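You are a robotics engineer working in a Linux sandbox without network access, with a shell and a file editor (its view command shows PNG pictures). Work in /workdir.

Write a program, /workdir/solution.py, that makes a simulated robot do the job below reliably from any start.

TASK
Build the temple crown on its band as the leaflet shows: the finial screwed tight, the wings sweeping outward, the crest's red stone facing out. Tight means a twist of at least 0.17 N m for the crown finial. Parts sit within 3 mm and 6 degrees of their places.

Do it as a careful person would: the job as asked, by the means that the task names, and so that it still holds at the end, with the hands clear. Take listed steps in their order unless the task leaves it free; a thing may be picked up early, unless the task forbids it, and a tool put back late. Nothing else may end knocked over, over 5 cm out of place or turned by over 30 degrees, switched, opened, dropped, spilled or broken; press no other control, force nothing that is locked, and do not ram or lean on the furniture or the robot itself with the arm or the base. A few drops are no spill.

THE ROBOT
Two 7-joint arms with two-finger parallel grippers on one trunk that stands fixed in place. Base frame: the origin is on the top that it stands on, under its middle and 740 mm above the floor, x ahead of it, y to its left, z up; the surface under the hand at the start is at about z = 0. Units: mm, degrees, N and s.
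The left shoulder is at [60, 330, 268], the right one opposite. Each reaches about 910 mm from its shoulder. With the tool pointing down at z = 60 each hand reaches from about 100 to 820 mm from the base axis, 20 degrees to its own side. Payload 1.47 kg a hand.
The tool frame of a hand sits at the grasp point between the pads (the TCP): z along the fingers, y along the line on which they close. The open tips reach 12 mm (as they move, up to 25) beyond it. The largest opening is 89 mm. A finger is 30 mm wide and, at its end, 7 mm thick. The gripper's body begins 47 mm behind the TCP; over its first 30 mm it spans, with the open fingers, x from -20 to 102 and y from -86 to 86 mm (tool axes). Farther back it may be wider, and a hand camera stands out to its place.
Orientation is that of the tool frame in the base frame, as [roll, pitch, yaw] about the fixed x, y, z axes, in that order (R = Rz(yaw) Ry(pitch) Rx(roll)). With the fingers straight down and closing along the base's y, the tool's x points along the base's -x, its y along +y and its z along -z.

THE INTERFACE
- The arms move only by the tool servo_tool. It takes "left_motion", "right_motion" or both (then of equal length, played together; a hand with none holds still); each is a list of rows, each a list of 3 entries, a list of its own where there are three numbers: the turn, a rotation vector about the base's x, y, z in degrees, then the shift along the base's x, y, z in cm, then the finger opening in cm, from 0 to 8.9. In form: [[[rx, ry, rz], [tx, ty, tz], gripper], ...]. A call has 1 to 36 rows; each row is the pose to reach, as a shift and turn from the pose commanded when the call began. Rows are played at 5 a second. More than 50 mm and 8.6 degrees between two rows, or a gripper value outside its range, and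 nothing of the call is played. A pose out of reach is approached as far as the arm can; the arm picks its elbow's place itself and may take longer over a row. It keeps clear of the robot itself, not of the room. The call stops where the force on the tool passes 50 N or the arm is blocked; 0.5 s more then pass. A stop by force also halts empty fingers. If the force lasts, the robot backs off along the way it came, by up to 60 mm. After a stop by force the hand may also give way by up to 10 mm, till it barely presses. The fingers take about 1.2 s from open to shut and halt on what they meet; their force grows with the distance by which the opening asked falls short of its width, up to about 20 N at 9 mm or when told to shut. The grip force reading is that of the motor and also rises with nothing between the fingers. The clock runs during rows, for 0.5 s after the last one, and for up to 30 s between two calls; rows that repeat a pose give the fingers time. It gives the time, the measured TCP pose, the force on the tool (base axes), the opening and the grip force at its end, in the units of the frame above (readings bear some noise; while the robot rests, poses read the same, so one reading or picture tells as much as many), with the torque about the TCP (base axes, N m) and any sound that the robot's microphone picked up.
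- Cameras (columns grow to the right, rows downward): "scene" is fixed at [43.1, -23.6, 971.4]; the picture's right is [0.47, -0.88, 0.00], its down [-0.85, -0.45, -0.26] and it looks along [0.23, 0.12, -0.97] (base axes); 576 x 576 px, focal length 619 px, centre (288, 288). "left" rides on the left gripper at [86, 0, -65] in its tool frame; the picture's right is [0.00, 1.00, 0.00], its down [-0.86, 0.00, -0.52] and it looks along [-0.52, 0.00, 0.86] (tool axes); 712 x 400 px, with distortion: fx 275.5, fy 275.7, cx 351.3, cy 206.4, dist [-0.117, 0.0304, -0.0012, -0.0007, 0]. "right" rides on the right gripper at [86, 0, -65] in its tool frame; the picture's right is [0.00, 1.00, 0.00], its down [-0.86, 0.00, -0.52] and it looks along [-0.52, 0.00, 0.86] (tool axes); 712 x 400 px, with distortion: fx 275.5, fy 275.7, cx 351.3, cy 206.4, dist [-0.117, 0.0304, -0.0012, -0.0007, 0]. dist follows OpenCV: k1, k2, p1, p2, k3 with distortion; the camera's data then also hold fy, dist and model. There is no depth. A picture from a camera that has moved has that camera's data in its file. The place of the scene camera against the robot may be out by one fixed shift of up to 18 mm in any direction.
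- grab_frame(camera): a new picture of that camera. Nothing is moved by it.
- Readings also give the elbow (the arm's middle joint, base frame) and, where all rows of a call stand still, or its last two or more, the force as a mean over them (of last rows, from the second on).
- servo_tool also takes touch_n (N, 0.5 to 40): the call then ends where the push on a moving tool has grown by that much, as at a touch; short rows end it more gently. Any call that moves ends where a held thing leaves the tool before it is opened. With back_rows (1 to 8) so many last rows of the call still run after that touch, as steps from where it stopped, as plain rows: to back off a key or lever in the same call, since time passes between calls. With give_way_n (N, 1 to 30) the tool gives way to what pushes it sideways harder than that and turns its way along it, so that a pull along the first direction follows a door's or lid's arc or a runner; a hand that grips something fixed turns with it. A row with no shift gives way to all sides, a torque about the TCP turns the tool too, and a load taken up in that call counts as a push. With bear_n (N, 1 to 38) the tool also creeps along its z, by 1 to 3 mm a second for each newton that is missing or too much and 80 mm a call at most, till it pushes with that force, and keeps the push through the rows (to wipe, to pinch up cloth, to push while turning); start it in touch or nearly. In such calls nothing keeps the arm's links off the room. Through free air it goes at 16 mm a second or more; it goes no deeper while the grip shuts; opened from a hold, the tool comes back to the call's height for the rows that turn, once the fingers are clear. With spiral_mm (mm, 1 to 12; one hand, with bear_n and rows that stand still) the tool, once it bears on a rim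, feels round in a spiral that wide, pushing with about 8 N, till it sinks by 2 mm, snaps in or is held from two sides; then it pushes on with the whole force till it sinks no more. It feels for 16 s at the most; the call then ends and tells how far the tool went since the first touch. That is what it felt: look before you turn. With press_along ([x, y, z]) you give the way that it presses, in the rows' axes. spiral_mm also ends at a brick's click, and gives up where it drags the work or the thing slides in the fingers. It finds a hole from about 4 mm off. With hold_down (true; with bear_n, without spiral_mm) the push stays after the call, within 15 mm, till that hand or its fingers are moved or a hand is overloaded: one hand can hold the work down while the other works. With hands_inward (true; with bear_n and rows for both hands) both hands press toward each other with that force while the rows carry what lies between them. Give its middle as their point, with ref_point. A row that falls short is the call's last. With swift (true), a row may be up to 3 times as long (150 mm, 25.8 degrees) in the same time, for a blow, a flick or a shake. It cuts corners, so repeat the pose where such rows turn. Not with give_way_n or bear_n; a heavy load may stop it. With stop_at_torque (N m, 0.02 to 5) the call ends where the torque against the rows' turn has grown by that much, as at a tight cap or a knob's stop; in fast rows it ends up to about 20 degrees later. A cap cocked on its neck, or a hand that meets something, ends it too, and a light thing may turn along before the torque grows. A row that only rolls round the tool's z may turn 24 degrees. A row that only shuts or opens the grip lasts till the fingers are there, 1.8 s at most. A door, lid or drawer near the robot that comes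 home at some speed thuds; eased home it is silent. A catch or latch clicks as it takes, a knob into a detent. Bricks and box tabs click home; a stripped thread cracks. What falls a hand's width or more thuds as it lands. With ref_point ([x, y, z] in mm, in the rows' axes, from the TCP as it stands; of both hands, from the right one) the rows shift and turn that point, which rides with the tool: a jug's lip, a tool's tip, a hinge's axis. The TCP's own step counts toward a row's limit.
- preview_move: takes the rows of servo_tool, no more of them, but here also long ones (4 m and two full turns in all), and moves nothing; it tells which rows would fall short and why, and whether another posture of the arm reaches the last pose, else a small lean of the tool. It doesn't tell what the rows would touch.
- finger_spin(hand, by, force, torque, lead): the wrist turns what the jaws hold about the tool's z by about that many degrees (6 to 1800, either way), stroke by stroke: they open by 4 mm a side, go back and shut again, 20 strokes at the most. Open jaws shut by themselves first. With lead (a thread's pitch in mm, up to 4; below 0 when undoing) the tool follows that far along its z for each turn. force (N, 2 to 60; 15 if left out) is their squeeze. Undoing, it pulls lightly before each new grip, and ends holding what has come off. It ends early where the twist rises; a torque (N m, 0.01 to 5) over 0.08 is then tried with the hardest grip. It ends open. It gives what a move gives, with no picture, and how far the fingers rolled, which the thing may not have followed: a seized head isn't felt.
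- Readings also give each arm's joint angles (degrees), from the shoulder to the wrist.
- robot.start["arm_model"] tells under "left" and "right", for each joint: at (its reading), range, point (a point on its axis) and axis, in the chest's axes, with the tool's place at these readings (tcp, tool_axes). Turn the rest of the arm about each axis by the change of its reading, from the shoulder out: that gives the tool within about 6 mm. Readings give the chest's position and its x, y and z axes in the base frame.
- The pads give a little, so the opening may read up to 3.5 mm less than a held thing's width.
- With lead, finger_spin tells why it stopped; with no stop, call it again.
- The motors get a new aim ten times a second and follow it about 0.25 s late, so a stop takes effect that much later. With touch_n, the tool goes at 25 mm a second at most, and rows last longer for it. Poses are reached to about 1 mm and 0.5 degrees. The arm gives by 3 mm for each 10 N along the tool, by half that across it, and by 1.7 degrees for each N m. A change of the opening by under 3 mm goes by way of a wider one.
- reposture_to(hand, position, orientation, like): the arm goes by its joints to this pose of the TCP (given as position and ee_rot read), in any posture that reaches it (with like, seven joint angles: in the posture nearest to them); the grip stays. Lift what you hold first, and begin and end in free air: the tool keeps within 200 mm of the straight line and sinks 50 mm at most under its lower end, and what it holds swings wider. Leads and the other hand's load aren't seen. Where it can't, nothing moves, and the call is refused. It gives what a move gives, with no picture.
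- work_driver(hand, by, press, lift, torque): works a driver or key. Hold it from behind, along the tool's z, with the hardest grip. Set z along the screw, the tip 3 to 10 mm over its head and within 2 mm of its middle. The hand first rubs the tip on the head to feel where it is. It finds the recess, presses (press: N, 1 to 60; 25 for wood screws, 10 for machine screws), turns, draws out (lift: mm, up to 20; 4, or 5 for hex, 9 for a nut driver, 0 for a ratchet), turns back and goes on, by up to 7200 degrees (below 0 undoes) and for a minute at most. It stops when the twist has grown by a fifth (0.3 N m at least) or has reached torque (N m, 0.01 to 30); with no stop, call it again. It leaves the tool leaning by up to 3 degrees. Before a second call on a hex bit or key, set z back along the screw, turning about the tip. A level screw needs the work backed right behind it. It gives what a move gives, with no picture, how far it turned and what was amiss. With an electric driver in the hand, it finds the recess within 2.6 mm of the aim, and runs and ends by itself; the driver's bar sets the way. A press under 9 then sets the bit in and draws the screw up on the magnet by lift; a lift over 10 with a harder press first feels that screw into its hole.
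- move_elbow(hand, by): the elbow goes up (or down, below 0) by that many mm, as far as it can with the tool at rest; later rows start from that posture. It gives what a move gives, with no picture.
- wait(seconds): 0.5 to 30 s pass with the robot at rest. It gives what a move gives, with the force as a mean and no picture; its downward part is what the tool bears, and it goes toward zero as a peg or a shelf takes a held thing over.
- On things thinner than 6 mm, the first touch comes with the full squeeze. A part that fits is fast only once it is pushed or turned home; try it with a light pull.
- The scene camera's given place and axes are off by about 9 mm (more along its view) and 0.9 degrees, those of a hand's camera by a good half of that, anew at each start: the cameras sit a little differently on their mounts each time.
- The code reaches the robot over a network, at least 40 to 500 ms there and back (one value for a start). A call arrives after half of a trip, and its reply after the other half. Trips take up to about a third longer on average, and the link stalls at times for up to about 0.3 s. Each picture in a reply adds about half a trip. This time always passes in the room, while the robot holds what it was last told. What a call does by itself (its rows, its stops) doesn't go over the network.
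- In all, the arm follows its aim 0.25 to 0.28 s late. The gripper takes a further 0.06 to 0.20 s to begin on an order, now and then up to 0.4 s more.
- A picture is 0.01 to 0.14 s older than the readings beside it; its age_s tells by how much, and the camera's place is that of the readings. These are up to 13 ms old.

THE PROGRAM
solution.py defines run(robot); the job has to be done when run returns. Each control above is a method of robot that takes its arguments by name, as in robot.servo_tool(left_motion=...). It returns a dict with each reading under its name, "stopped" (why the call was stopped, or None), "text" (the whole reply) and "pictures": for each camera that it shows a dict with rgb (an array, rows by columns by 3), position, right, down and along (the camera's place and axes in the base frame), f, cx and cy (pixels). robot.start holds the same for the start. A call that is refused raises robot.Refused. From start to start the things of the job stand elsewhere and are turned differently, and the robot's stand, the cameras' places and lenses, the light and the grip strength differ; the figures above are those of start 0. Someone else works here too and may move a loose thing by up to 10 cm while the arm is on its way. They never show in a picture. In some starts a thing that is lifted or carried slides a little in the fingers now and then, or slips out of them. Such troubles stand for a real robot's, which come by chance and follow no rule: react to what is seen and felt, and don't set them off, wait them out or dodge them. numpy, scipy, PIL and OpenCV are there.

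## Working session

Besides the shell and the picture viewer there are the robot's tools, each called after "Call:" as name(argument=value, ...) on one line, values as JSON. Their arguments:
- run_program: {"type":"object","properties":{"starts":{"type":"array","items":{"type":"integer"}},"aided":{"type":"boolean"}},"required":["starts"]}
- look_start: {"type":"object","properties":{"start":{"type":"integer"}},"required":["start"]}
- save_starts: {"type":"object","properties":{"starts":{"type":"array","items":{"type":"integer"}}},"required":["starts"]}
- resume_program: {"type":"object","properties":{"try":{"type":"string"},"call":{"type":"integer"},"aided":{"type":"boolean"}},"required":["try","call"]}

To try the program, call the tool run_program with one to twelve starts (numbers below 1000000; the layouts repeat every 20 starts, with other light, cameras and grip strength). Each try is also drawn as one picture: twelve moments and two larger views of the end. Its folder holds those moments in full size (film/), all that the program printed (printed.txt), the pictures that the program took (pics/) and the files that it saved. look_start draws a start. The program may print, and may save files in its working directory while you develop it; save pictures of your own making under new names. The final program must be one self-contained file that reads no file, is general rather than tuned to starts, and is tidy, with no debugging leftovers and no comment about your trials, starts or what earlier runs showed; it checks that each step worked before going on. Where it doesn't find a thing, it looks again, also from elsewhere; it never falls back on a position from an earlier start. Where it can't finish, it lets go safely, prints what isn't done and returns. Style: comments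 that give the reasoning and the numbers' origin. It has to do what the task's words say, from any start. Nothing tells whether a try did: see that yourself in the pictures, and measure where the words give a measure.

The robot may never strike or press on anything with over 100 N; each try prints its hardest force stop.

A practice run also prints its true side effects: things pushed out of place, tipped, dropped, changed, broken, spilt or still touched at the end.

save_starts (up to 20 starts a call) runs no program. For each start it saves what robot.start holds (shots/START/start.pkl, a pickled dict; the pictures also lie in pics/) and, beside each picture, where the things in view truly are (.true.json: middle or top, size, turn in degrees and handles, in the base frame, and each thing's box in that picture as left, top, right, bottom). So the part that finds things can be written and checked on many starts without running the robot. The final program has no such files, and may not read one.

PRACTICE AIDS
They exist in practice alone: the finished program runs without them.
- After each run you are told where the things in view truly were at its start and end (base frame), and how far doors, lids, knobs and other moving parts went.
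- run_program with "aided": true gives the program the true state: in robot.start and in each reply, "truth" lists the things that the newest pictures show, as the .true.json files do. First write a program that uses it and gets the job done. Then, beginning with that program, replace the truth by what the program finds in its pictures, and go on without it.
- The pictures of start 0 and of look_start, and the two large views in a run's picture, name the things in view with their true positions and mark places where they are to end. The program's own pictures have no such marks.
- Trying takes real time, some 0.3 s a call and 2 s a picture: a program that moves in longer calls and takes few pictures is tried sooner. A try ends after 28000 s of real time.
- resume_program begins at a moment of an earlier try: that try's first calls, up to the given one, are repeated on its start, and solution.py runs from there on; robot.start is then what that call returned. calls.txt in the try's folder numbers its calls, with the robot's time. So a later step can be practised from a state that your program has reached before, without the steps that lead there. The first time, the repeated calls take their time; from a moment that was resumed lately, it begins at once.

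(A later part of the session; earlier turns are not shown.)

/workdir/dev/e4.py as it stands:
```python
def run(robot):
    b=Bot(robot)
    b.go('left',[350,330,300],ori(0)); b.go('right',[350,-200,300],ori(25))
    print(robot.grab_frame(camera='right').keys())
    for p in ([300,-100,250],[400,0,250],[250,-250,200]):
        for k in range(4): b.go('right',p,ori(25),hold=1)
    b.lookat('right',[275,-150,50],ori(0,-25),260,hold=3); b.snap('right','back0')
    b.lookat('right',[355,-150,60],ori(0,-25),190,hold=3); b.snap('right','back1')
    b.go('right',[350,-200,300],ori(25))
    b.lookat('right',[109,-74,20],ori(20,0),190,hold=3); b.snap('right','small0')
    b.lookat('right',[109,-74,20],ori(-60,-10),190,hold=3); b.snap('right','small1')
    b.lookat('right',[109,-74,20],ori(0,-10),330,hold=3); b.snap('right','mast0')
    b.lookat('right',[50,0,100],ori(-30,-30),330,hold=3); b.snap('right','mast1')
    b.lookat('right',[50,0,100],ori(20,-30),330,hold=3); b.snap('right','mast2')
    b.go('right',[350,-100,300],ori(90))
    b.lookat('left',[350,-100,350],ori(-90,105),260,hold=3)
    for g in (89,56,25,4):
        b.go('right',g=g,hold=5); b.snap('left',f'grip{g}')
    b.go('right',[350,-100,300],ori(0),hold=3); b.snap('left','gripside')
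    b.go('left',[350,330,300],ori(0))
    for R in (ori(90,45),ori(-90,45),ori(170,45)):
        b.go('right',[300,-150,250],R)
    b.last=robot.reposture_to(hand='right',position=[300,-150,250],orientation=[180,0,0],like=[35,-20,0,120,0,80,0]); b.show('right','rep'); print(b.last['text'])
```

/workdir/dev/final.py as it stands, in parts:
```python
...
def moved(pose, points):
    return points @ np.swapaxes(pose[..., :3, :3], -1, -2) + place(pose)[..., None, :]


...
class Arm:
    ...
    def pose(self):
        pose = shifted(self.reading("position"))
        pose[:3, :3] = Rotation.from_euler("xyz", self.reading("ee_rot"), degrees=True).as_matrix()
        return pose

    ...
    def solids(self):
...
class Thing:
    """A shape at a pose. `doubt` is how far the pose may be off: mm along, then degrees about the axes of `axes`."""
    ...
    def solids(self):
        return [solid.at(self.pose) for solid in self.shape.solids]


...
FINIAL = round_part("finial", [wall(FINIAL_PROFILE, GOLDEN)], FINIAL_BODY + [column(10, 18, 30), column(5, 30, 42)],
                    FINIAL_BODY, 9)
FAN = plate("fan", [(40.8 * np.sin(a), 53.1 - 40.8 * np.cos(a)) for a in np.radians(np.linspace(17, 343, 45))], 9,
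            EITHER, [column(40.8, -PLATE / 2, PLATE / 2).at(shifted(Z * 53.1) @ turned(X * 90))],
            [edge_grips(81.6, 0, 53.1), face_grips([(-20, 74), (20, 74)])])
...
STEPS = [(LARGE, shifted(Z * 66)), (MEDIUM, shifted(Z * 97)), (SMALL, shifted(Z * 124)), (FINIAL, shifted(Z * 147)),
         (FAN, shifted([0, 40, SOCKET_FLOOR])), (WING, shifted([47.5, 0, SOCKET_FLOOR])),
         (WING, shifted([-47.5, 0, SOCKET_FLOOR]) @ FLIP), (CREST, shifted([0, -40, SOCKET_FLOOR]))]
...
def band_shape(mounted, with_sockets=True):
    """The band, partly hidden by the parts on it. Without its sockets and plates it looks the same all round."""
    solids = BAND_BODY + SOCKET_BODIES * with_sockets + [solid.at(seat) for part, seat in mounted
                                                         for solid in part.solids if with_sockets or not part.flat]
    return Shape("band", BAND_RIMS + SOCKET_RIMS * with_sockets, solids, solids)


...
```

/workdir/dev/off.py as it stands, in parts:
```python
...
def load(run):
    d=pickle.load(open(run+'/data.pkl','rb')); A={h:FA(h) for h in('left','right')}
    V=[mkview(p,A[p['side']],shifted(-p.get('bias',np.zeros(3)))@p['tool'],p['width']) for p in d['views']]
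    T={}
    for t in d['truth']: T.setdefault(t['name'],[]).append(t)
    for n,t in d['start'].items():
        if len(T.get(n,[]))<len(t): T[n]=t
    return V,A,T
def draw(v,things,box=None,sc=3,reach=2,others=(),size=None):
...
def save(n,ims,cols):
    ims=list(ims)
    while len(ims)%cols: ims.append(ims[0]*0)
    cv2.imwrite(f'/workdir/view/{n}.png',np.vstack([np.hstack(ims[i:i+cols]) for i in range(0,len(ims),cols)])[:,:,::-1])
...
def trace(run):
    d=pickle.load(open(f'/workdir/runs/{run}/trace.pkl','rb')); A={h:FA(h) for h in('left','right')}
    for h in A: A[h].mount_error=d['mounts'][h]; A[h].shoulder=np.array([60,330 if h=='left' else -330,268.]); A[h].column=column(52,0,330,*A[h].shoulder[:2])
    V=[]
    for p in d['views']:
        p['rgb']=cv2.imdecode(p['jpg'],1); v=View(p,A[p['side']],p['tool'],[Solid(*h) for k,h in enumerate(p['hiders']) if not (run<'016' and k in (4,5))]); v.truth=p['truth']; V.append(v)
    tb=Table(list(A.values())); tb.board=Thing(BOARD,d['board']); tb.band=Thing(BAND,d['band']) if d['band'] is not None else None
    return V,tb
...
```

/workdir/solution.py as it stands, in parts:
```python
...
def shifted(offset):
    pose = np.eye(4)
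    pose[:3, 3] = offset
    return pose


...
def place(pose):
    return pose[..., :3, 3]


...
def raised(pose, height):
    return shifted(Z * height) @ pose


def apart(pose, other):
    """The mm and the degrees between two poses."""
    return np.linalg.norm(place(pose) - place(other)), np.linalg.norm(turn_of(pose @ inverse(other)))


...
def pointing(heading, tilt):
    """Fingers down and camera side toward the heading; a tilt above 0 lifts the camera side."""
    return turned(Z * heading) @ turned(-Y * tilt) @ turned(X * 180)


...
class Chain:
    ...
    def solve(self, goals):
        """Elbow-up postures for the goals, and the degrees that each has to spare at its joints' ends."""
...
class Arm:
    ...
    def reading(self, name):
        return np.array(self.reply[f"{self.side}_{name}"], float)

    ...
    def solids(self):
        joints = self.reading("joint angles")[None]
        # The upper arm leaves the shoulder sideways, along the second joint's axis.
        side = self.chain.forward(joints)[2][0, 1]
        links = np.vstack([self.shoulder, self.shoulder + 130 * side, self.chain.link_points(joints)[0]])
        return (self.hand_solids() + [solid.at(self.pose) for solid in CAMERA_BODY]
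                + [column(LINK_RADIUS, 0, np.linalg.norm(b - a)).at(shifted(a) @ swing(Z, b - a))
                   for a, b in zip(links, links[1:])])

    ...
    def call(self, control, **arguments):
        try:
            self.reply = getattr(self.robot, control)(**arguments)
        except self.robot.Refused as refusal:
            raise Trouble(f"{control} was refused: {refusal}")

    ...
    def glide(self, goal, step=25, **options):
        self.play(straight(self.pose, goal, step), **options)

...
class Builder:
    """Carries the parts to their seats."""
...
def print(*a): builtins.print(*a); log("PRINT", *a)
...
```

```bash
cd /workdir; cut -c1-230 runs/016_start3/log.txt | grep -v 'refit True\|servo_tool.*touch_n.*force on the tool' | sed -n '24,75p'; echo; cut -c1-230 runs/016_start7/log.txt | grep -v 'refit True\|servo_tool.*touch_n.*force on the tool' | sed -n '/PLAN fan/,$p' | head -70
```

```text
156   310   52   inserted off [0.3 0.6 0.2] F [-3.4 -0.7  2. ] [ 34.   7.  20. 127.  -3.  46. 118.]
169   331   52   at seat ('medium tier [336.8  40.2 110.6] tilt 0 yaw -63 sup 0.79 | err [-0.2  0.2 -0.4] true tilt 0 yaw 87.0', 'off', array([0.2, 0.8, 0.1]))
173   340   54     preview right hand would fall short: row 15, 16, 17 (row 15: the arm would meet the robot's body; short by 4.0 mm and 23.0 degrees; another posture of the arm reaches the last pose)
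175   340   54 PLAN small tier right 20.1 w33 grip [ 4.6  0.  30.3] z [0.26, -0.0, -0.97] x [0.97, 0.0, 0.26] tool [272.1 176.3  42.3] heading 30 [ 73.  25.  -4. 120. -17.  24.  54.]
179   352   54   hover small tier [267.8 174.1  23.8] tilt 0 yaw -0 sup 0.79 | err [-0.2  0.1 -0.2] true tilt 0 yaw -172.0
194   368   54   picked w 32.9 view 28
199   374   55   held view 29 foot moved [-0.1  0.1 -0.2] turn [ 0.2  0.3 -0. ] small tier [336.6  39.3 195.7] tilt 1 yaw 12 sup 0.64 | err [-0.4  0.3  0.7] true tilt 1 yaw 169.0
204   381   55   inserted off [0.  0.8 0.3] F [-0.1 -0.2  0.1] [-74.   2. 130. 135. -20.  38.  59.]
219   404   55   at seat ('small tier [335.9  40.9 135.9] tilt 0 yaw -63 sup 0.68 | err [-0.1 -0.1 -0.1] true tilt 0 yaw 169.0', 'off', array([-0.8,  0.2,  0.4]))
223   414   57 PLAN finial left 23.0 w24 grip [ 0.   0.  27.4] z [0.0, -0.0, -1.0] x [1.0, 0.0, 0.0] tool [417.4 215.5  40.4] heading -120 [ 18.   4.  -0. 149.  -3.  27. -99.]
227   424   57   hover finial [417.5 215.7  34. ] tilt 1 yaw -0 sup 0.00 | err [-36.5 -72.3   1. ] true tilt 0 yaw -17.0
227   424   57 TROUBLE in pick the finial is no longer where it was
227   424   57 PRINT finial: the finial is no longer where it was
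277   524   60 find_parts views [34, 35, 36, 37, 38, 39, 40, 41, 42, 43, 44]
277   524   60   at seat None
277   524   63   found fan [ 354.8 -149.9   60.2] tilt 0 yaw 90 sup 0.71 | err [-0.2  0.1  0.2] true tilt 0 yaw -90.0
277   524   63   found wing [ 275.  -205.1   46.1] tilt 0 yaw -90 sup 0.74 | err [-0.  -0.1  0.1] true tilt 0 yaw -90.0
277   524   63   found wing [ 275.  -105.2   45.6] tilt 1 yaw -89 sup 0.74 | err [ 0.  -0.2 -0.4] true tilt 0 yaw -90.0
277   524   63   found crest [ 194.8 -149.8   46.8] tilt 0 yaw -90 sup 0.72 | err [-0.2  0.2 -1.2] true tilt 0 yaw -90.0
277   524   63   found finial [453.3 289.3  33.4] tilt 0 yaw -0 sup 0.62 | err [-0.7  1.3  0.4] true tilt 0 yaw -17.0
279   524   64 PLAN finial left 22.9 w24 grip [ 0.   0.  27.4] z [0.0, -0.0, -1.0] x [1.0, 0.0, 0.0] tool [453.3 289.3  39.8] heading -90 [  6.   7.   0. 145.   1.  28. -85.]
283   536   64   hover finial [453.4 288.8  33.4] tilt 0 yaw 0 sup 0.65 | err [-0.6  0.8  0.4] true tilt 0 yaw -17.0
298   554   64   picked w 24.7 view 45
302   558   65   held view 46 foot moved [-0.1  0.   0.1] turn [ 0.  -0.4  0. ] finial [338.4  42.6 202.4] tilt 1 yaw -63 sup 0.66 | err [-0.6  0.6  0.4] true tilt 0 yaw 10.0
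306   563   65   inserted off [-0.4  0.2 -0.3] F [ 0.8  0.2 -0.1] [ 58. -11. -12. 137.  -2.  53. -15.]
318   584   65   at seat ('finial [336.1  40.1 174.5] tilt 0 yaw -63 sup 0.78 | err [0.1 0.1 0.5] true tilt 0 yaw 10.0', 'off', array([-0.1,  0. ,  6.5]))
330   668   66     finger_spin left {'hand': 'left', 'by': 1800, 'force': 15, 'torque': 0.25, 'lead': 1.5} [335.7  40.4 178.1] w 37.1 F [0.3, 0.3, -0.1] | fingers rolled: 1050.0 / strokes: 7
331   729   66     finger_spin left {'hand': 'left', 'by': 1800, 'force': 15, 'torque': 0.25, 'lead': 1.5} [335.6  40.7 176. ] w 37.1 F [-0.2, -0.2, 0.6] | fingers rolled: 900.0 / strokes: 6
332   765   66     finger_spin left {'hand': 'left', 'by': 1800, 'force': 15, 'torque': 0.25, 'lead': 1.5} [335.9  40.7 174.9] w 37.1 F [-0.5, -0.3, -0.2] | fingers rolled: 229.0 / strokes: 4 / stopped: the twist at the wrist rose
344   788   67   at seat ('finial [335.9  40.1 168.3] tilt 0 yaw -63 sup 0.75 | err [-0.1  0.1  0.3] true tilt 0 yaw -10.0', 'off', array([-0.1,  0.1,  0.3]))
347   794   69     preview left hand would fall short: row 14, 15, 16, 17 (row 14: the arm would meet the robot's body; short by 8.0 mm and 43.0 degrees; another posture of the arm reaches the last pose)
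348   794   69     preview left hand would fall short: row 14, 15, 16, 17 (row 14: the arm would meet the robot's body; short by 7.0 mm and 42.0 degrees; another posture of the arm reaches the last pose)
349   794   69     preview left hand would fall short: row 14, 15, 16, 17 (row 14: the arm would meet the robot's body; short by 8.0 mm and 44.0 degrees; another posture of the arm reaches the last pose)
350   794   70     preview left hand would fall short: row 14, 15, 16, 17 (row 14: the arm would meet the robot's body; short by 7.0 mm and 42.0 degrees; another posture of the arm reaches the last pose)
351   794   70     preview right hand would fall short: row 14, 15, 16, 17 (row 14: joint 3, 7 at its end (1 is at the shoulder); short by 7.0 mm and 51.0 degrees; another posture of the arm reaches the last pose)
352   794   70     preview left hand would fall short: row 14, 15, 16, 17 (row 14: the arm would meet the robot's body; short by 7.0 mm and 40.0 degrees; another posture of the arm reaches the last pose)
354   794   70     preview left hand would fall short: row 28, 29 (row 28: joint 7 at its end (1 is at the shoulder); short by 0.0 mm and 8.0 degrees; another posture of the arm reaches the last pose)
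355   794   70     preview right hand would fall short: row 14, 15, 16, 17 (row 14: joint 3, 7 at its end (1 is at the shoulder); short by 7.0 mm and 50.0 degrees; another posture of the arm reaches the last pose)
356   794   70     preview left hand would fall short: row 14, 15, 16, 17 (row 14: the arm would meet the robot's body; short by 7.0 mm and 42.0 degrees; another posture of the arm reaches the last pose)
357   794   70     preview left hand would fall short: row 14, 15, 16, 17 (row 14: the arm would meet the robot's body; short by 7.0 mm and 42.0 degrees; another posture of the arm reaches the last pose)
358   794   71     preview right hand would fall short: row 14, 15, 16, 17 (row 14: joint 3, 7 at its end (1 is at the shoulder); short by 7.0 mm and 51.0 degrees; another posture of the arm reaches the last pose)
360   794   71     preview left hand would fall short: row 29, 30 (row 29: the arm would meet the robot's body; short by 1.0 mm and 9.0 degrees; another posture of the arm reaches the last pose)
361   794   71     preview right hand would fall short: row 14, 15, 16, 17 (row 14: joint 3, 7 at its end (1 is at the shoulder); short by 8.0 mm and 51.0 degrees; another posture of the arm reaches the last pose)
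362   794   71     preview left hand would fall short: row 14, 15, 16, 17 (row 14: the arm would meet the robot's body; short by 7.0 mm and 38.0 degrees; another posture of the arm reaches the last pose)
364   794   71     preview left hand would fall short: row 28, 29 (row 28: joint 7 at its end (1 is at the shoulder); short by 0.0 mm and 8.0 degrees; another posture of the arm reaches the last pose)
366   794   71     preview left hand would fall short: row 28, 29 (row 28: joint 7 at its end (1 is at the shoulder); short by 0.0 mm and 7.0 degrees; another posture of the arm reaches the last pose)
368   794   72     preview left hand would fall short: row 28, 29 (row 28: joint 7 at its end (1 is at the shoulder); short by 3.0 mm and 9.0 degrees; another posture of the arm reaches the last pose)
369   794   72     preview right hand would fall short: row 14, 15, 16, 17 (row 14: joint 3, 7 at its end (1 is at the shoulder); short by 7.0 mm and 49.0 degrees; another posture of the arm reaches the last pose)
371   794   72     preview left hand would fall short: row 28, 29 (row 28: joint 7 at its end (1 is at the shoulder); short by 0.0 mm and 8.0 degrees; another posture of the arm reaches the last pose)
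372   794   72     preview right hand would fall short: row 14, 15, 16, 17 (row 14: joint 3, 7 at its end (1 is at the shoulder); short by 7.0 mm and 50.0 degrees; another posture of the arm reaches the last pose)
372   794   72 PLAN none fan
372   794   72 TROUBLE in detour no hand can get the fan to its place

303   669   66 PLAN fan left 20.4 w4 grip [25.   0.  87.7] z [-0.34, -0.0, -0.94] x [0.94, 0.0, -0.34] tool [ 354.9 -224.9  100.8] heading 90 [ 57.  29.   4. 106.  17.  29. 136.]
307   684   66   hover fan [ 355.  -250.1   60.2] tilt 0 yaw 90 sup 0.81 | err [-0.  -0.1  0.2] true tilt 0 yaw -90.0
315   695   66   picked w 3.6 view 42
320   708   67   held view 43 foot moved [ 0.7  0.1 -0.1] turn [-0.   0.6 -0.2] fan [329.2  60.2 277.6] tilt 0 yaw 1 sup 0.51 | err [0.2 0.2 0.6] true tilt 1 yaw -179.0
336   731   68   inserted off [-0.1  0.1  0.2] F [0.3 0.9 5.3] [ 50.  21.  15. 105. -14.  75. -18.]
348   752   69   at seat ('fan [300.1 -49.8  94.2] tilt 0 yaw -90 sup 0.74 | err [0.1 0.2 0.2] true tilt 0 yaw 90.0', 'off', array([ 0.1, -0.1,  0.3]))
352   758   72 PLAN wing left 22.9 w4 grip [ 8.5  0.  54.3] z [-0.17, -0.0, -0.98] x [0.98, 0.0, -0.17] tool [ 274.8 -208.1   67.8] heading -90 [ 70.  38.  -1.  89.  -3.  62. -19.]
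356   770   72   hover wing [ 274.9 -205.3   45.5] tilt 0 yaw -91 sup 0.54 | err [-0.1 -0.3 -0.5] true tilt 0 yaw -90.0
368   784   72   picked w 3.4 view 48
373   796   73   held view 49 foot moved [ 0. -0.  0.] turn [ 0. -0.  0.] wing [335.4  60.3 262.1] tilt 0 yaw -0 sup 0.63 | err [0.4 0.3 0.1] true tilt 1 yaw 0.0
382   813   74   inserted off [0.2 0.3 0.5] F [0.4 0.  1.7] [ 58.  18.  10. 115.  -8.  57. -17.]
394   833   75   at seat ('wing [ 259.6 -102.6   79.3] tilt 1 yaw -90 sup 0.70 | err [-0.4 -0.6 -0.7] true tilt 0 yaw -90.0', 'off', array([-0.6, -0.8,  0.3]))
398   840   77 PLAN wing left 21.0 w4 grip [20.   0.  68.6] z [0.0, -0.0, -1.0] x [1.0, 0.0, 0.0] tool [ 274.9 -319.6   82.5] heading -89 [ 72.  53.  -0.  62.  -0.  65. -18.]
402   852   78   hover wing [ 274.9 -305.    46. ] tilt 0 yaw -89 sup 0.51 | err [-0.1 -0.  -0. ] true tilt 0 yaw -90.0
413   865   78   picked w 3.7 view 54
414   867   79     servo_tool left {} [ 275.1 -317.5  252.4] w 3.7 F [0.2, 0.3, 0.3] | left hand out of reach, approached as far as the arm can: row 4 (row 4: the arm is stretched; short by 21.0 mm and 0.0 degrees)
414   867   79 TROUBLE in travel the left arm fell short of its goal
415   868   79     servo_tool left {} [ 274.6 -316.5  254.8] w 3.7 F [0.4, 0.2, -0.1] | left hand out of reach, approached as far as the arm can: row 1 (row 1: the arm is stretched; short by 18.0 mm and 0.0 degrees)
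415   868   79 TROUBLE in travel the left arm fell short of its goal
416   870   80     servo_tool left {} [ 274.4 -315.1  259. ] w 3.7 F [-0.2, -0.4, -0.1] | left hand out of reach, approached as far as the arm can: row 1 (row 1: the arm is stretched; short by 16.0 mm and 0.0 degrees)
416   870   80 TROUBLE in travel the left arm fell short of its goal
416   870   80 PRINT wing: the left arm fell short of its goal
417   871   81     servo_tool left {} [ 274.4 -314.1  263.2] w 3.7 F [0.2, 0.3, -0.3] | left hand out of reach, approached as far as the arm can: row 1 (row 1: the arm is stretched; short by 10.0 mm and 0.0 degrees)
417   871   81 TROUBLE in travel the left arm fell short of its goal
417   871   81 PRINT wing: the left arm fell short of its goal
418   872   81     servo_tool left {} [ 273.7 -313.5  267.3] w 3.7 F [0.3, 0.1, -0.8] | left hand out of reach, approached as far as the arm can: row 1 (row 1: the arm is stretched; short by 7.0 mm and 0.0 degrees)
418   872   81 TROUBLE in travel the left arm fell short of its goal
418   872   81 PRINT wing: the left arm fell short of its goal
423   884   82   held view 55 foot moved [0.2 0.  0.3] turn [ 0.   0.1 -0. ] wing [335.4  58.7 260.9] tilt 0 yaw 0 sup 0.67 | err [-0.6 -0.3 -0.1] true tilt 0 yaw 0.0
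433   902   83   inserted off [-0.  -0.1  0.3] F [-1.   3.   5.5] [ 72.  33.  -4.  97.   2.  51. -23.]
487  1011   86 find_parts views [57, 58, 59, 60, 61, 62, 63, 64, 65, 66, 67]
487  1011   86   at seat None
487  1011   90   found crest [ 194.9 -249.9   46.9] tilt 0 yaw -90 sup 0.72 | err [-0.1  0.1 -1.1] true tilt 0 yaw -90.0
487  1011   90   found wing [ 274.5 -205.7   45.5] tilt 0 yaw -90 sup 0.83 | err [-0.5 -0.7 -0.5] true tilt 0 yaw -90.0
489  1011   92 PLAN wing left 22.9 w4 grip [ 8.5  0.  54.3] z [-0.17, -0.0, -0.98] x [0.98, 0.0, -0.17] tool [ 274.6 -208.8   67.8] heading -90 [ 70.  39.  -1.  87.  -3.  63. -19.]
493  1025   92   hover wing [ 274.5 -205.8   45.5] tilt 0 yaw -89 sup 0.47 | err [-0.5 -0.8 -0.5] true tilt 0 yaw -90.0
506  1040   92   picked w 3.7 view 68
511  1052   93   held view 69 foot moved [-0.3  0.   0.1] turn [ 0.  -0.3  0. ] wing [334.8  60.5 261.6] tilt 1 yaw 0 sup 0.63 | err [-0.2  0.5 -0.4] true tilt 1 yaw 0.0
525  1072   94   inserted off [-0.   0.3  0.5] F [0.1 1.5 1.2] [ 38.  -9.  19. 152.  18.  30. 132.]
538  1099   95   at seat ('wing [260.6   2.5  78.8] tilt 0 yaw 91 sup 0.81 | err [ 0.6 -0.5 -1.2] true tilt 0 yaw 90.0', 'off', array([-0.6, -0.5, -0.2]))
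542  1106   98 PLAN crest left 17.8 w4 grip [-14.3  -0.   65.6] z [0.5, 0.0, -0.87] x [-0.87, 0.0, -0.5] tool [ 195.  -235.5   78.5] heading 90 [ 62.  23.  17. 127.  27.   1. 139.]
547  1121   99   hover crest [ 195.3 -250.    46.9] tilt 0 yaw -90 sup 0.90 | err [ 0.3  0.  -1.1] true tilt 0 yaw -90.0
558  1134   99   picked w 3.8 view 74
564  1151   99   held view 75 foot moved [ 0.2  0.  -0. ] turn [-0.  0. -0.] crest [329.8  59.4 263.8] tilt 0 yaw 0 sup 0.73 | err [-0.2  0.4 -0.2] true tilt 0 yaw 0.0
567  1158  100     preview left hand would fall short: row 14, 15, 16, 17, 18 (row 14: joint 7 at its end (1 is at the shoulder); short by 1.0 mm and 59.0 degrees; another posture of the arm reaches the last pose)
567  1158  100 TROUBLE in choose there is no room for the hand as it holds the crest
572  1166  101   held view 76 foot moved [-0.  -0.   0.1] turn [ 0.  -0.1 -0. ] crest [330.2  60.  263.3] tilt 0 yaw -0 sup 0.72 | err [ 0.2 -0.  -0.7] true tilt 0 yaw 0.0
575  1173  101     preview left hand would fall short: row 14, 15, 16, 17, 18, 19 (row 14: joint 7 at its end (1 is at the shoulder); short by 1.0 mm and 70.0 degrees; another posture of the arm reaches the last pose)
575  1173  101 TROUBLE in choose there is no room for the hand as it holds the crest
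580  1182  102   held view 77 foot moved [-0.6 -0.   0.3] turn [ 0.  -0.5 -0. ] crest [329.9  60.5 264.1] tilt 0 yaw -0 sup 0.71 | err [-0.1  0.5 -0.9] true tilt 0 yaw 0.0
583  1188  103     preview left hand would fall short: row 14, 15, 16, 17, 18, 19 (row 14: joint 7 at its end (1 is at the shoulder); short by 2.0 mm and 70.0 degrees; another posture of the arm reaches the last pose)
583  1188  103 TROUBLE in choose there is no room for the hand as it holds the crest
583  1188  103 PRINT crest: there is no room for the hand as it holds the crest
588  1197  104   held view 78 foot moved [ 0.1  0.  -0. ] turn [-0.   0.1  0. ] crest [329.9  60.4 264. ] tilt 0 yaw -0 sup 0.72 | err [-0.1  0.4 -1. ] true tilt 1 yaw 0.0
591  1204  105     preview left hand would fall short: row 14, 15, 16, 17, 18, 19, 20 (row 14: joint 7 at its end (1 is at the shoulder); short by 4.0 mm and 71.0 degrees; another posture of the arm reaches the last pose)
592  1204  105     preview left hand would fall short: row 14, 15, 16, 17, 18, 19, 22 (row 14: joint 7 at its end (1 is at the shoulder); short by 3.0 mm and 65.0 degrees; another posture of the arm reaches the last pose)
592  1204  105 TROUBLE in choose there is no room for the hand as it holds the crest
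592  1204  105 PRINT crest: there is no room for the hand as it holds the crest
597  1213  106   held view 79 foot moved [ 0.4  0.  -0.1] turn [-0.   0.2  0. ] crest [330.2  58.8 264. ] tilt 1 yaw -0 sup 0.73 | err [ 0.2 -0.2 -1. ] true tilt 1 yaw 0.0
600  1220  107     preview left hand would fall short: row 14, 15, 16, 17, 18, 19, 20 (row 14: joint 7 at its end (1 is at the shoulder); short by 4.0 mm and 71.0 degrees; another posture of the arm reaches the last pose)
601  1220  107     preview left hand would fall short: row 14, 15, 16, 17, 18, 19, 22 (row 14: joint 7 at its end (1 is at the shoulder); short by 3.0 mm and 65.0 degrees; another posture of the arm reaches the last pose)
601  1220  107 TROUBLE in choose there is no room for the hand as it holds the crest
601  1220  107 PRINT crest: there is no room for the hand as it holds the crest
606  1229  108   held view 80 foot moved [-0.2 -0.   0.2] turn [ 0.  -0.1 -0. ] crest [330.1  60.4 264. ] tilt 0 yaw -0 sup 0.72 | err [ 0.1  0.4 -1. ] true tilt 0 yaw 0.0
609  1236  109     preview left hand would fall short: row 14, 15, 16, 17, 18, 19, 20 (row 14: joint 7 at its end (1 is at the shoulder); short by 4.0 mm and 70.0 degrees; another posture of the arm reaches the last pose)
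610  1236  110     preview left hand would fall short: row 14, 15, 16, 17, 18, 19, 22 (row 14: joint 7 at its end (1 is at the shoulder); short by 3.0 mm and 65.0 degrees; another posture of the arm reaches the last pose)
610  1236  110 TROUBLE in choose there is no room for the hand as it holds the crest
610  1236  110 PRINT crest: there is no room for the hand as it holds the crest
615  1245  110   held view 81 foot moved [ 0.  0. -0.] turn [-0. -0. -0.] crest [329.8  60.3 264.6] tilt 0 yaw 0 sup 0.68 | err [-0.2  0.3 -1.4] true tilt 1 yaw 0.0
618  1251  110     preview left hand would fall short: row 14, 15, 16, 17, 18, 19, 20 (row 14: joint 7 at its end (1 is at the shoulder); short by 4.0 mm and 71.0 degrees; another posture of the arm reaches the last pose)
```

```bash
cd /workdir; cat > dev/x2.py <<'E'

def run(robot):
    np.set_printoptions(precision=1, suppress=True, linewidth=200)
    b = Builder(robot); R, L = b.table.arms
    def rep(arm, goal, like=None):
        q, spare = arm.chain.solve(goal[None]); q = q[0] if like is None else np.array(like, float); t = arm.reply['clock'] if 'clock' in arm.reply else 0
        try:
            arm.call('reposture_to', hand=arm.side, position=place(goal).tolist(), orientation=Rotation.from_matrix(goal[:3, :3]).as_euler('xyz', degrees=True).tolist(), like=q.tolist())
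        except Trouble as e: print('REF', e, q, spare); return
        print(arm.side, 'clock', arm.reply['clock'], 'like', q, 'got', arm.reading('joint angles'), 'err', np.array(apart(arm.pose, goal)), [l for l in arm.reply['text'].splitlines() if not l.startswith(('left_', 'right_', 'clock', 'chest', 'truth'))])
    for arm in (L, R): rep(arm, shifted(arm.shoulder * [1, 1, 0] + [170, 440 * arm.outward, 290]) @ pointing(30 * arm.outward, 0))
    for p, h, t in (((355, -100, 300), 0, 40), ((355, -100, 300), 150, 0), ((355, -100, 300), -100, 0), ((160, 100, 280), 90, 30), ((160, 200, 280), -60, 30), ((275, -300, 270), -90, 0), ((400, 300, 280), 180, 60), ((400, 300, 280), -90, 60), ((300, 0, 280), 100, 60), ((300, 0, 280), 90, -45)):
        rep(L, shifted(p) @ pointing(h, t))
    g = shifted((300, 100, 300)) @ pointing(0, 0); q = L.chain.solve(g[None])[0][0]
    rep(L, g); rep(L, g, q + [-180, -2 * q[1], 170, 0, 0, 0, 0]); rep(L, g)
    L.glide(raised(g, -60)); print(L.reading('joint angles')); L.glide(g); print(L.reading('joint angles'))
E
cat dev/src/[1-9]*.py dev/x2.py > solution.py; python3 - <<'E'
import pickle
s=pickle.load(open('/workdir/shots/0/start.pkl','rb')); print(s['arm_model']['left']['range'])
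E
```

```text
[[-175.0, 175.0], [-116.0, 118.0], [-175.0, 175.0], [-3.0, 181.0], [-175.0, 175.0], [-95.0, 178.0], [-175.0, 175.0]]
```

Call:
run_program(starts=[7], aided=true)

```text
start 7: the program ran to its end; ended at 62 s after 17 calls; force stops 0; side effects: none; picture: runs/017_start7/film.png
truly, at the start (base frame, mm): bedded crown band middle [260.0, -50.0, 85.0], turned -90.0 degrees; large crown tier middle [445.0, -58.0, 28.0], turned 45.0 degrees; medium crown tier middle [137.0, 101.0, 14.0], turned 62.0 degrees; small crown tier middle [352.0, 63.0, 24.0], turned 156.0 degrees; round crown fan middle [355.0, -250.0, 60.0], turned -90.0 degrees; leaf crest middle [195.0, -250.0, 48.0], turned -90.0 degrees; crown wing middle [275.0, -205.0, 46.0], turned -90.0 degrees; crown wing middle [275.0, -305.0, 46.0], turned -90.0 degrees; crown finial middle [163.0, 236.0, 33.0], turned -48.0 degrees; crown leaflet middle [604.0, 3.0, 133.0], turned -89.0 degrees; red work board middle [320.0, -50.0, 13.0], turned -90.0 degrees; yellow polishing cloth middle [541.0, 341.0, 20.0]; washing basket middle [385.0, 394.0, 30.0], turned -90.0 degrees; blue work t-shirt middle [299.0, 391.0, 50.0]; folded blue t-shirt middle [346.0, -536.0, 29.0], turned -89.0 degrees; folded blue t-shirt middle [359.0, -534.0, 9.0], turned -91.0 degrees
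truly, at the end (base frame, mm): bedded crown band middle [260.0, -50.0, 85.0], turned -90.0 degrees; large crown tier middle [445.0, -58.0, 28.0], turned 45.0 degrees; medium crown tier middle [137.0, 101.0, 14.0], turned 62.0 degrees; small crown tier middle [352.0, 63.0, 24.0], turned 156.0 degrees; round crown fan middle [355.0, -250.0, 60.0], turned -90.0 degrees; leaf crest middle [195.0, -250.0, 48.0], turned -90.0 degrees; crown wing middle [275.0, -205.0, 46.0], turned -90.0 degrees; crown wing middle [275.0, -305.0, 46.0], turned -90.0 degrees; crown finial middle [163.0, 236.0, 33.0], turned -48.0 degrees; red work board middle [320.0, -50.0, 13.0], turned -90.0 degrees; folded blue t-shirt middle [346.0, -536.0, 29.0], turned -89.0 degrees; crown leaflet middle [604.0, 3.0, 133.0], turned -89.0 degrees; folded blue t-shirt middle [359.0, -534.0, 9.0], turned -91.0 degrees; blue work t-shirt middle [299.0, 391.0, 50.0]; washing basket middle [385.0, 394.0, 30.0], turned -90.0 degrees; yellow polishing cloth middle [541.0, 341.0, 20.0]
left clock 3.8 like [-68.9  -1.4  -0.  108.2   0.   73.1 -38.9] got [-40.4  -1.3 -28.1 107.9  -0.5  73.5 -38.5] err [0.9 0.3] []
right clock 7.6 like [-68.9  -1.4  -0.  108.3   0.   73.1 -38.9] got [-61.8  -1.3  -7.  108.2  -0.2  73.2 -38.7] err [0.5 0.2] []
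left clock 11.4 like [ 68.1  -3.1   0.6 117.9 -45.   57.8  91.1] got [ 58.8  -3.2   9.7 118.1 -44.7  57.3  91. ] err [0.3 0.1] []
left clock 17.8 like [  55.6    8.4    0.    95.     0.    76.7 -154.5] got [  52.1    8.3    3.8   95.    -0.6   76.7 -154.1] err [0.4 0.1] []
left clock 20.8 like [ 55.6   8.4   0.   95.    0.   76.7 -44.5] got [ 55.4   8.4   0.1  94.8   0.   76.9 -44.6] err [0.4 0.2] []
left clock 25.6 like [ 74.1 -19.6   0.4 127.5  -7.8 101.1 164.8] got [ 69.5 -19.9   4.5 127.6  -7.1 100.9 163.6] err [0.5 0.3] []
left clock 29.9 like [  45.  -106.2   -2.9  170.     4.6   87.1  -14. ] got [  -8.4  -62.9    4.6  156.1 -147.4  -75.6  109. ] err [0.2 0.3] []
left clock 34.7 like [ 71.2  46.8   0.   41.7   0.   91.5 -18.9] got [ 70.   47.2   2.9  41.   -2.2  91.9 -18. ] err [0.5 0.1] []
left clock 38.6 like [   2.8   24.3    0.1   85.8    3.2  129.9 -176.5] got [  -1.5   24.3    5.3   85.7    2.5  129.9 -174.8] err [0.7 0.2] []
left clock 40.4 like [ -27.7  -11.3   -1.3  133.7   49.3   94.9 -132.1] got [ -25.3  -11.2   -3.6  133.6   49.1   94.7 -131.8] err [0.5 0.1] []
left clock 46.8 like [ 65.3  36.   -1.3  68.3 -18.3 133.1 158.6] got [ 66.   35.9  -2.3  68.4 -18.1 132.9 158. ] err [0.7 0.2] []
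left clock 49.5 like [ 52.7 -33.9  -9.1 152.3  46.3  36.9 101.7] got [ 51.1 -33.8  -7.6 152.3  47.7  37.4 101.1] err [0.8 0.3] []
left clock 51.5 like [ 43.8 -28.7  -0.  132.    0.   76.7  43.8] got [ 42.6 -28.9   0.8 132.2   0.5  76.5  43. ] err [0.8 0.3] []
left clock 55.6 like [-136.2   28.7  170.   132.     0.    76.7   43.8] got [-124.2   29.3  170.4  132.1   -4.9   76.8   48.6] err [0.5 0.2] []
left clock 59.9 like [ 43.8 -28.7  -0.  132.    0.   76.7  43.8] got [ 41.7 -28.9   1.7 132.2   0.7  76.6  43. ] err [0.6 0.2] []
[ 41.2 -27.6   2.4 140.9   1.1  66.6  43. ]
[ 40.7 -28.6   2.5 131.8   1.2  77.   42.7]
```

```bash
cd /workdir; ls runs/017_start7 runs/017_start7/film; cut -c1-120 runs/017_start7/calls.txt
```

```text
runs/017_start7:
calls.txt
film
film.png
pics
printed.txt
solution.py

runs/017_start7/film:
00_0s.png
01_8s.png
02_18s.png
03_18s.png
04_26s.png
05_35s.png
06_40s.png
07_47s.png
08_56s.png
09_56s.png
10_61s.png
11_62s.png
1 3.8 s reposture_to
2 7.6 s reposture_to
3 11.4 s reposture_to
4 17.8 s reposture_to
5 20.8 s reposture_to
6 25.6 s reposture_to
7 29.9 s reposture_to
8 34.7 s reposture_to
9 38.6 s reposture_to
10 40.4 s reposture_to
11 46.8 s reposture_to
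12 49.5 s reposture_to
13 51.5 s reposture_to
14 55.6 s reposture_to
15 59.9 s reposture_to
16 61.1 s servo_tool
17 62.3 s servo_tool
```

```bash
cd /workdir; cat > dev/w1.py <<'E'
exec(open('/workdir/dev/off.py').read())
ims=[]
for run,k in (('016_start1',55),('016_start16',34),('016_start3',46),('015_start7',None)):
    V,tb=trace(run)
    if k is None: k=[i for i,v in enumerate(V) if v.picture['held'] and v.picture['held'][0]=='finial'][0]
    v=V[k]; H=v.picture['held'][1]; t=Thing(FINIAL,v.tool@H); c=moved(t.pose,FINIAL.middle)[0]
    ims+=[draw(v,[],(c,35),4,size=320),draw(v,[t],(c,35),4,size=320)]
V,tb=trace('016_start16'); t=Thing(FAN,tb.band.pose@STEPS[4][1]); tb.band.shape=band_shape(STEPS[:4])
for k in (44,45,46,47):
    ims.append(draw(V[k],[t],(moved(t.pose,FAN.middle)[0],75),4,size=320,others=tb.band.solids()))
save('a',ims,4)
E
python3 dev/w1.py
```

```text
Traceback (most recent call last):
  File "/workdir/dev/w1.py", line 5, in <module>
    if k is None: k=[i for i,v in enumerate(V) if v.picture['held'] and v.picture['held'][0]=='finial'][0]
                                                  ~~~~~~~~~^^^^^^^^
KeyError: 'held'
```

View /workdir/view/a.png

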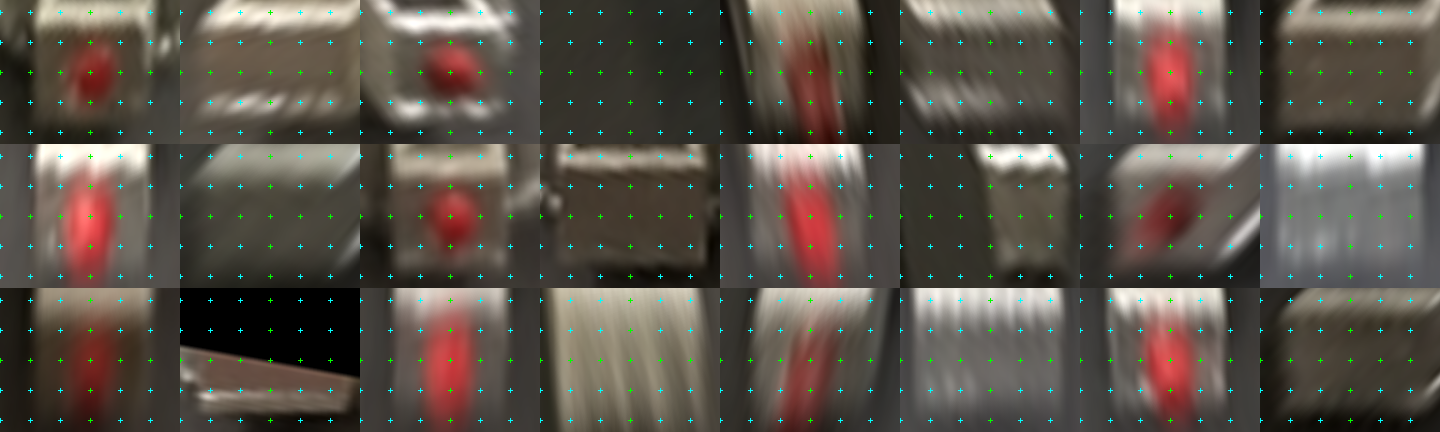

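```bash
cd /workdir; sed -i "s/,('015_start7',None))/,('016_start7',34))/" dev/w1.py; grep -n 'held view.*finial' runs/016_start7/log.txt | cut -c1-200; python3 dev/w1.py
```

```text
45:236   420   59   held view 34 foot moved [-0.1 -0.  -0.3] turn [ 0.1  0.4 -0. ] finial [258.8 -49.1 205.3] tilt 1 yaw -45 sup 0.37 | err [-0.2 -0.1  0.3] true tilt 2 yaw -18.0
```

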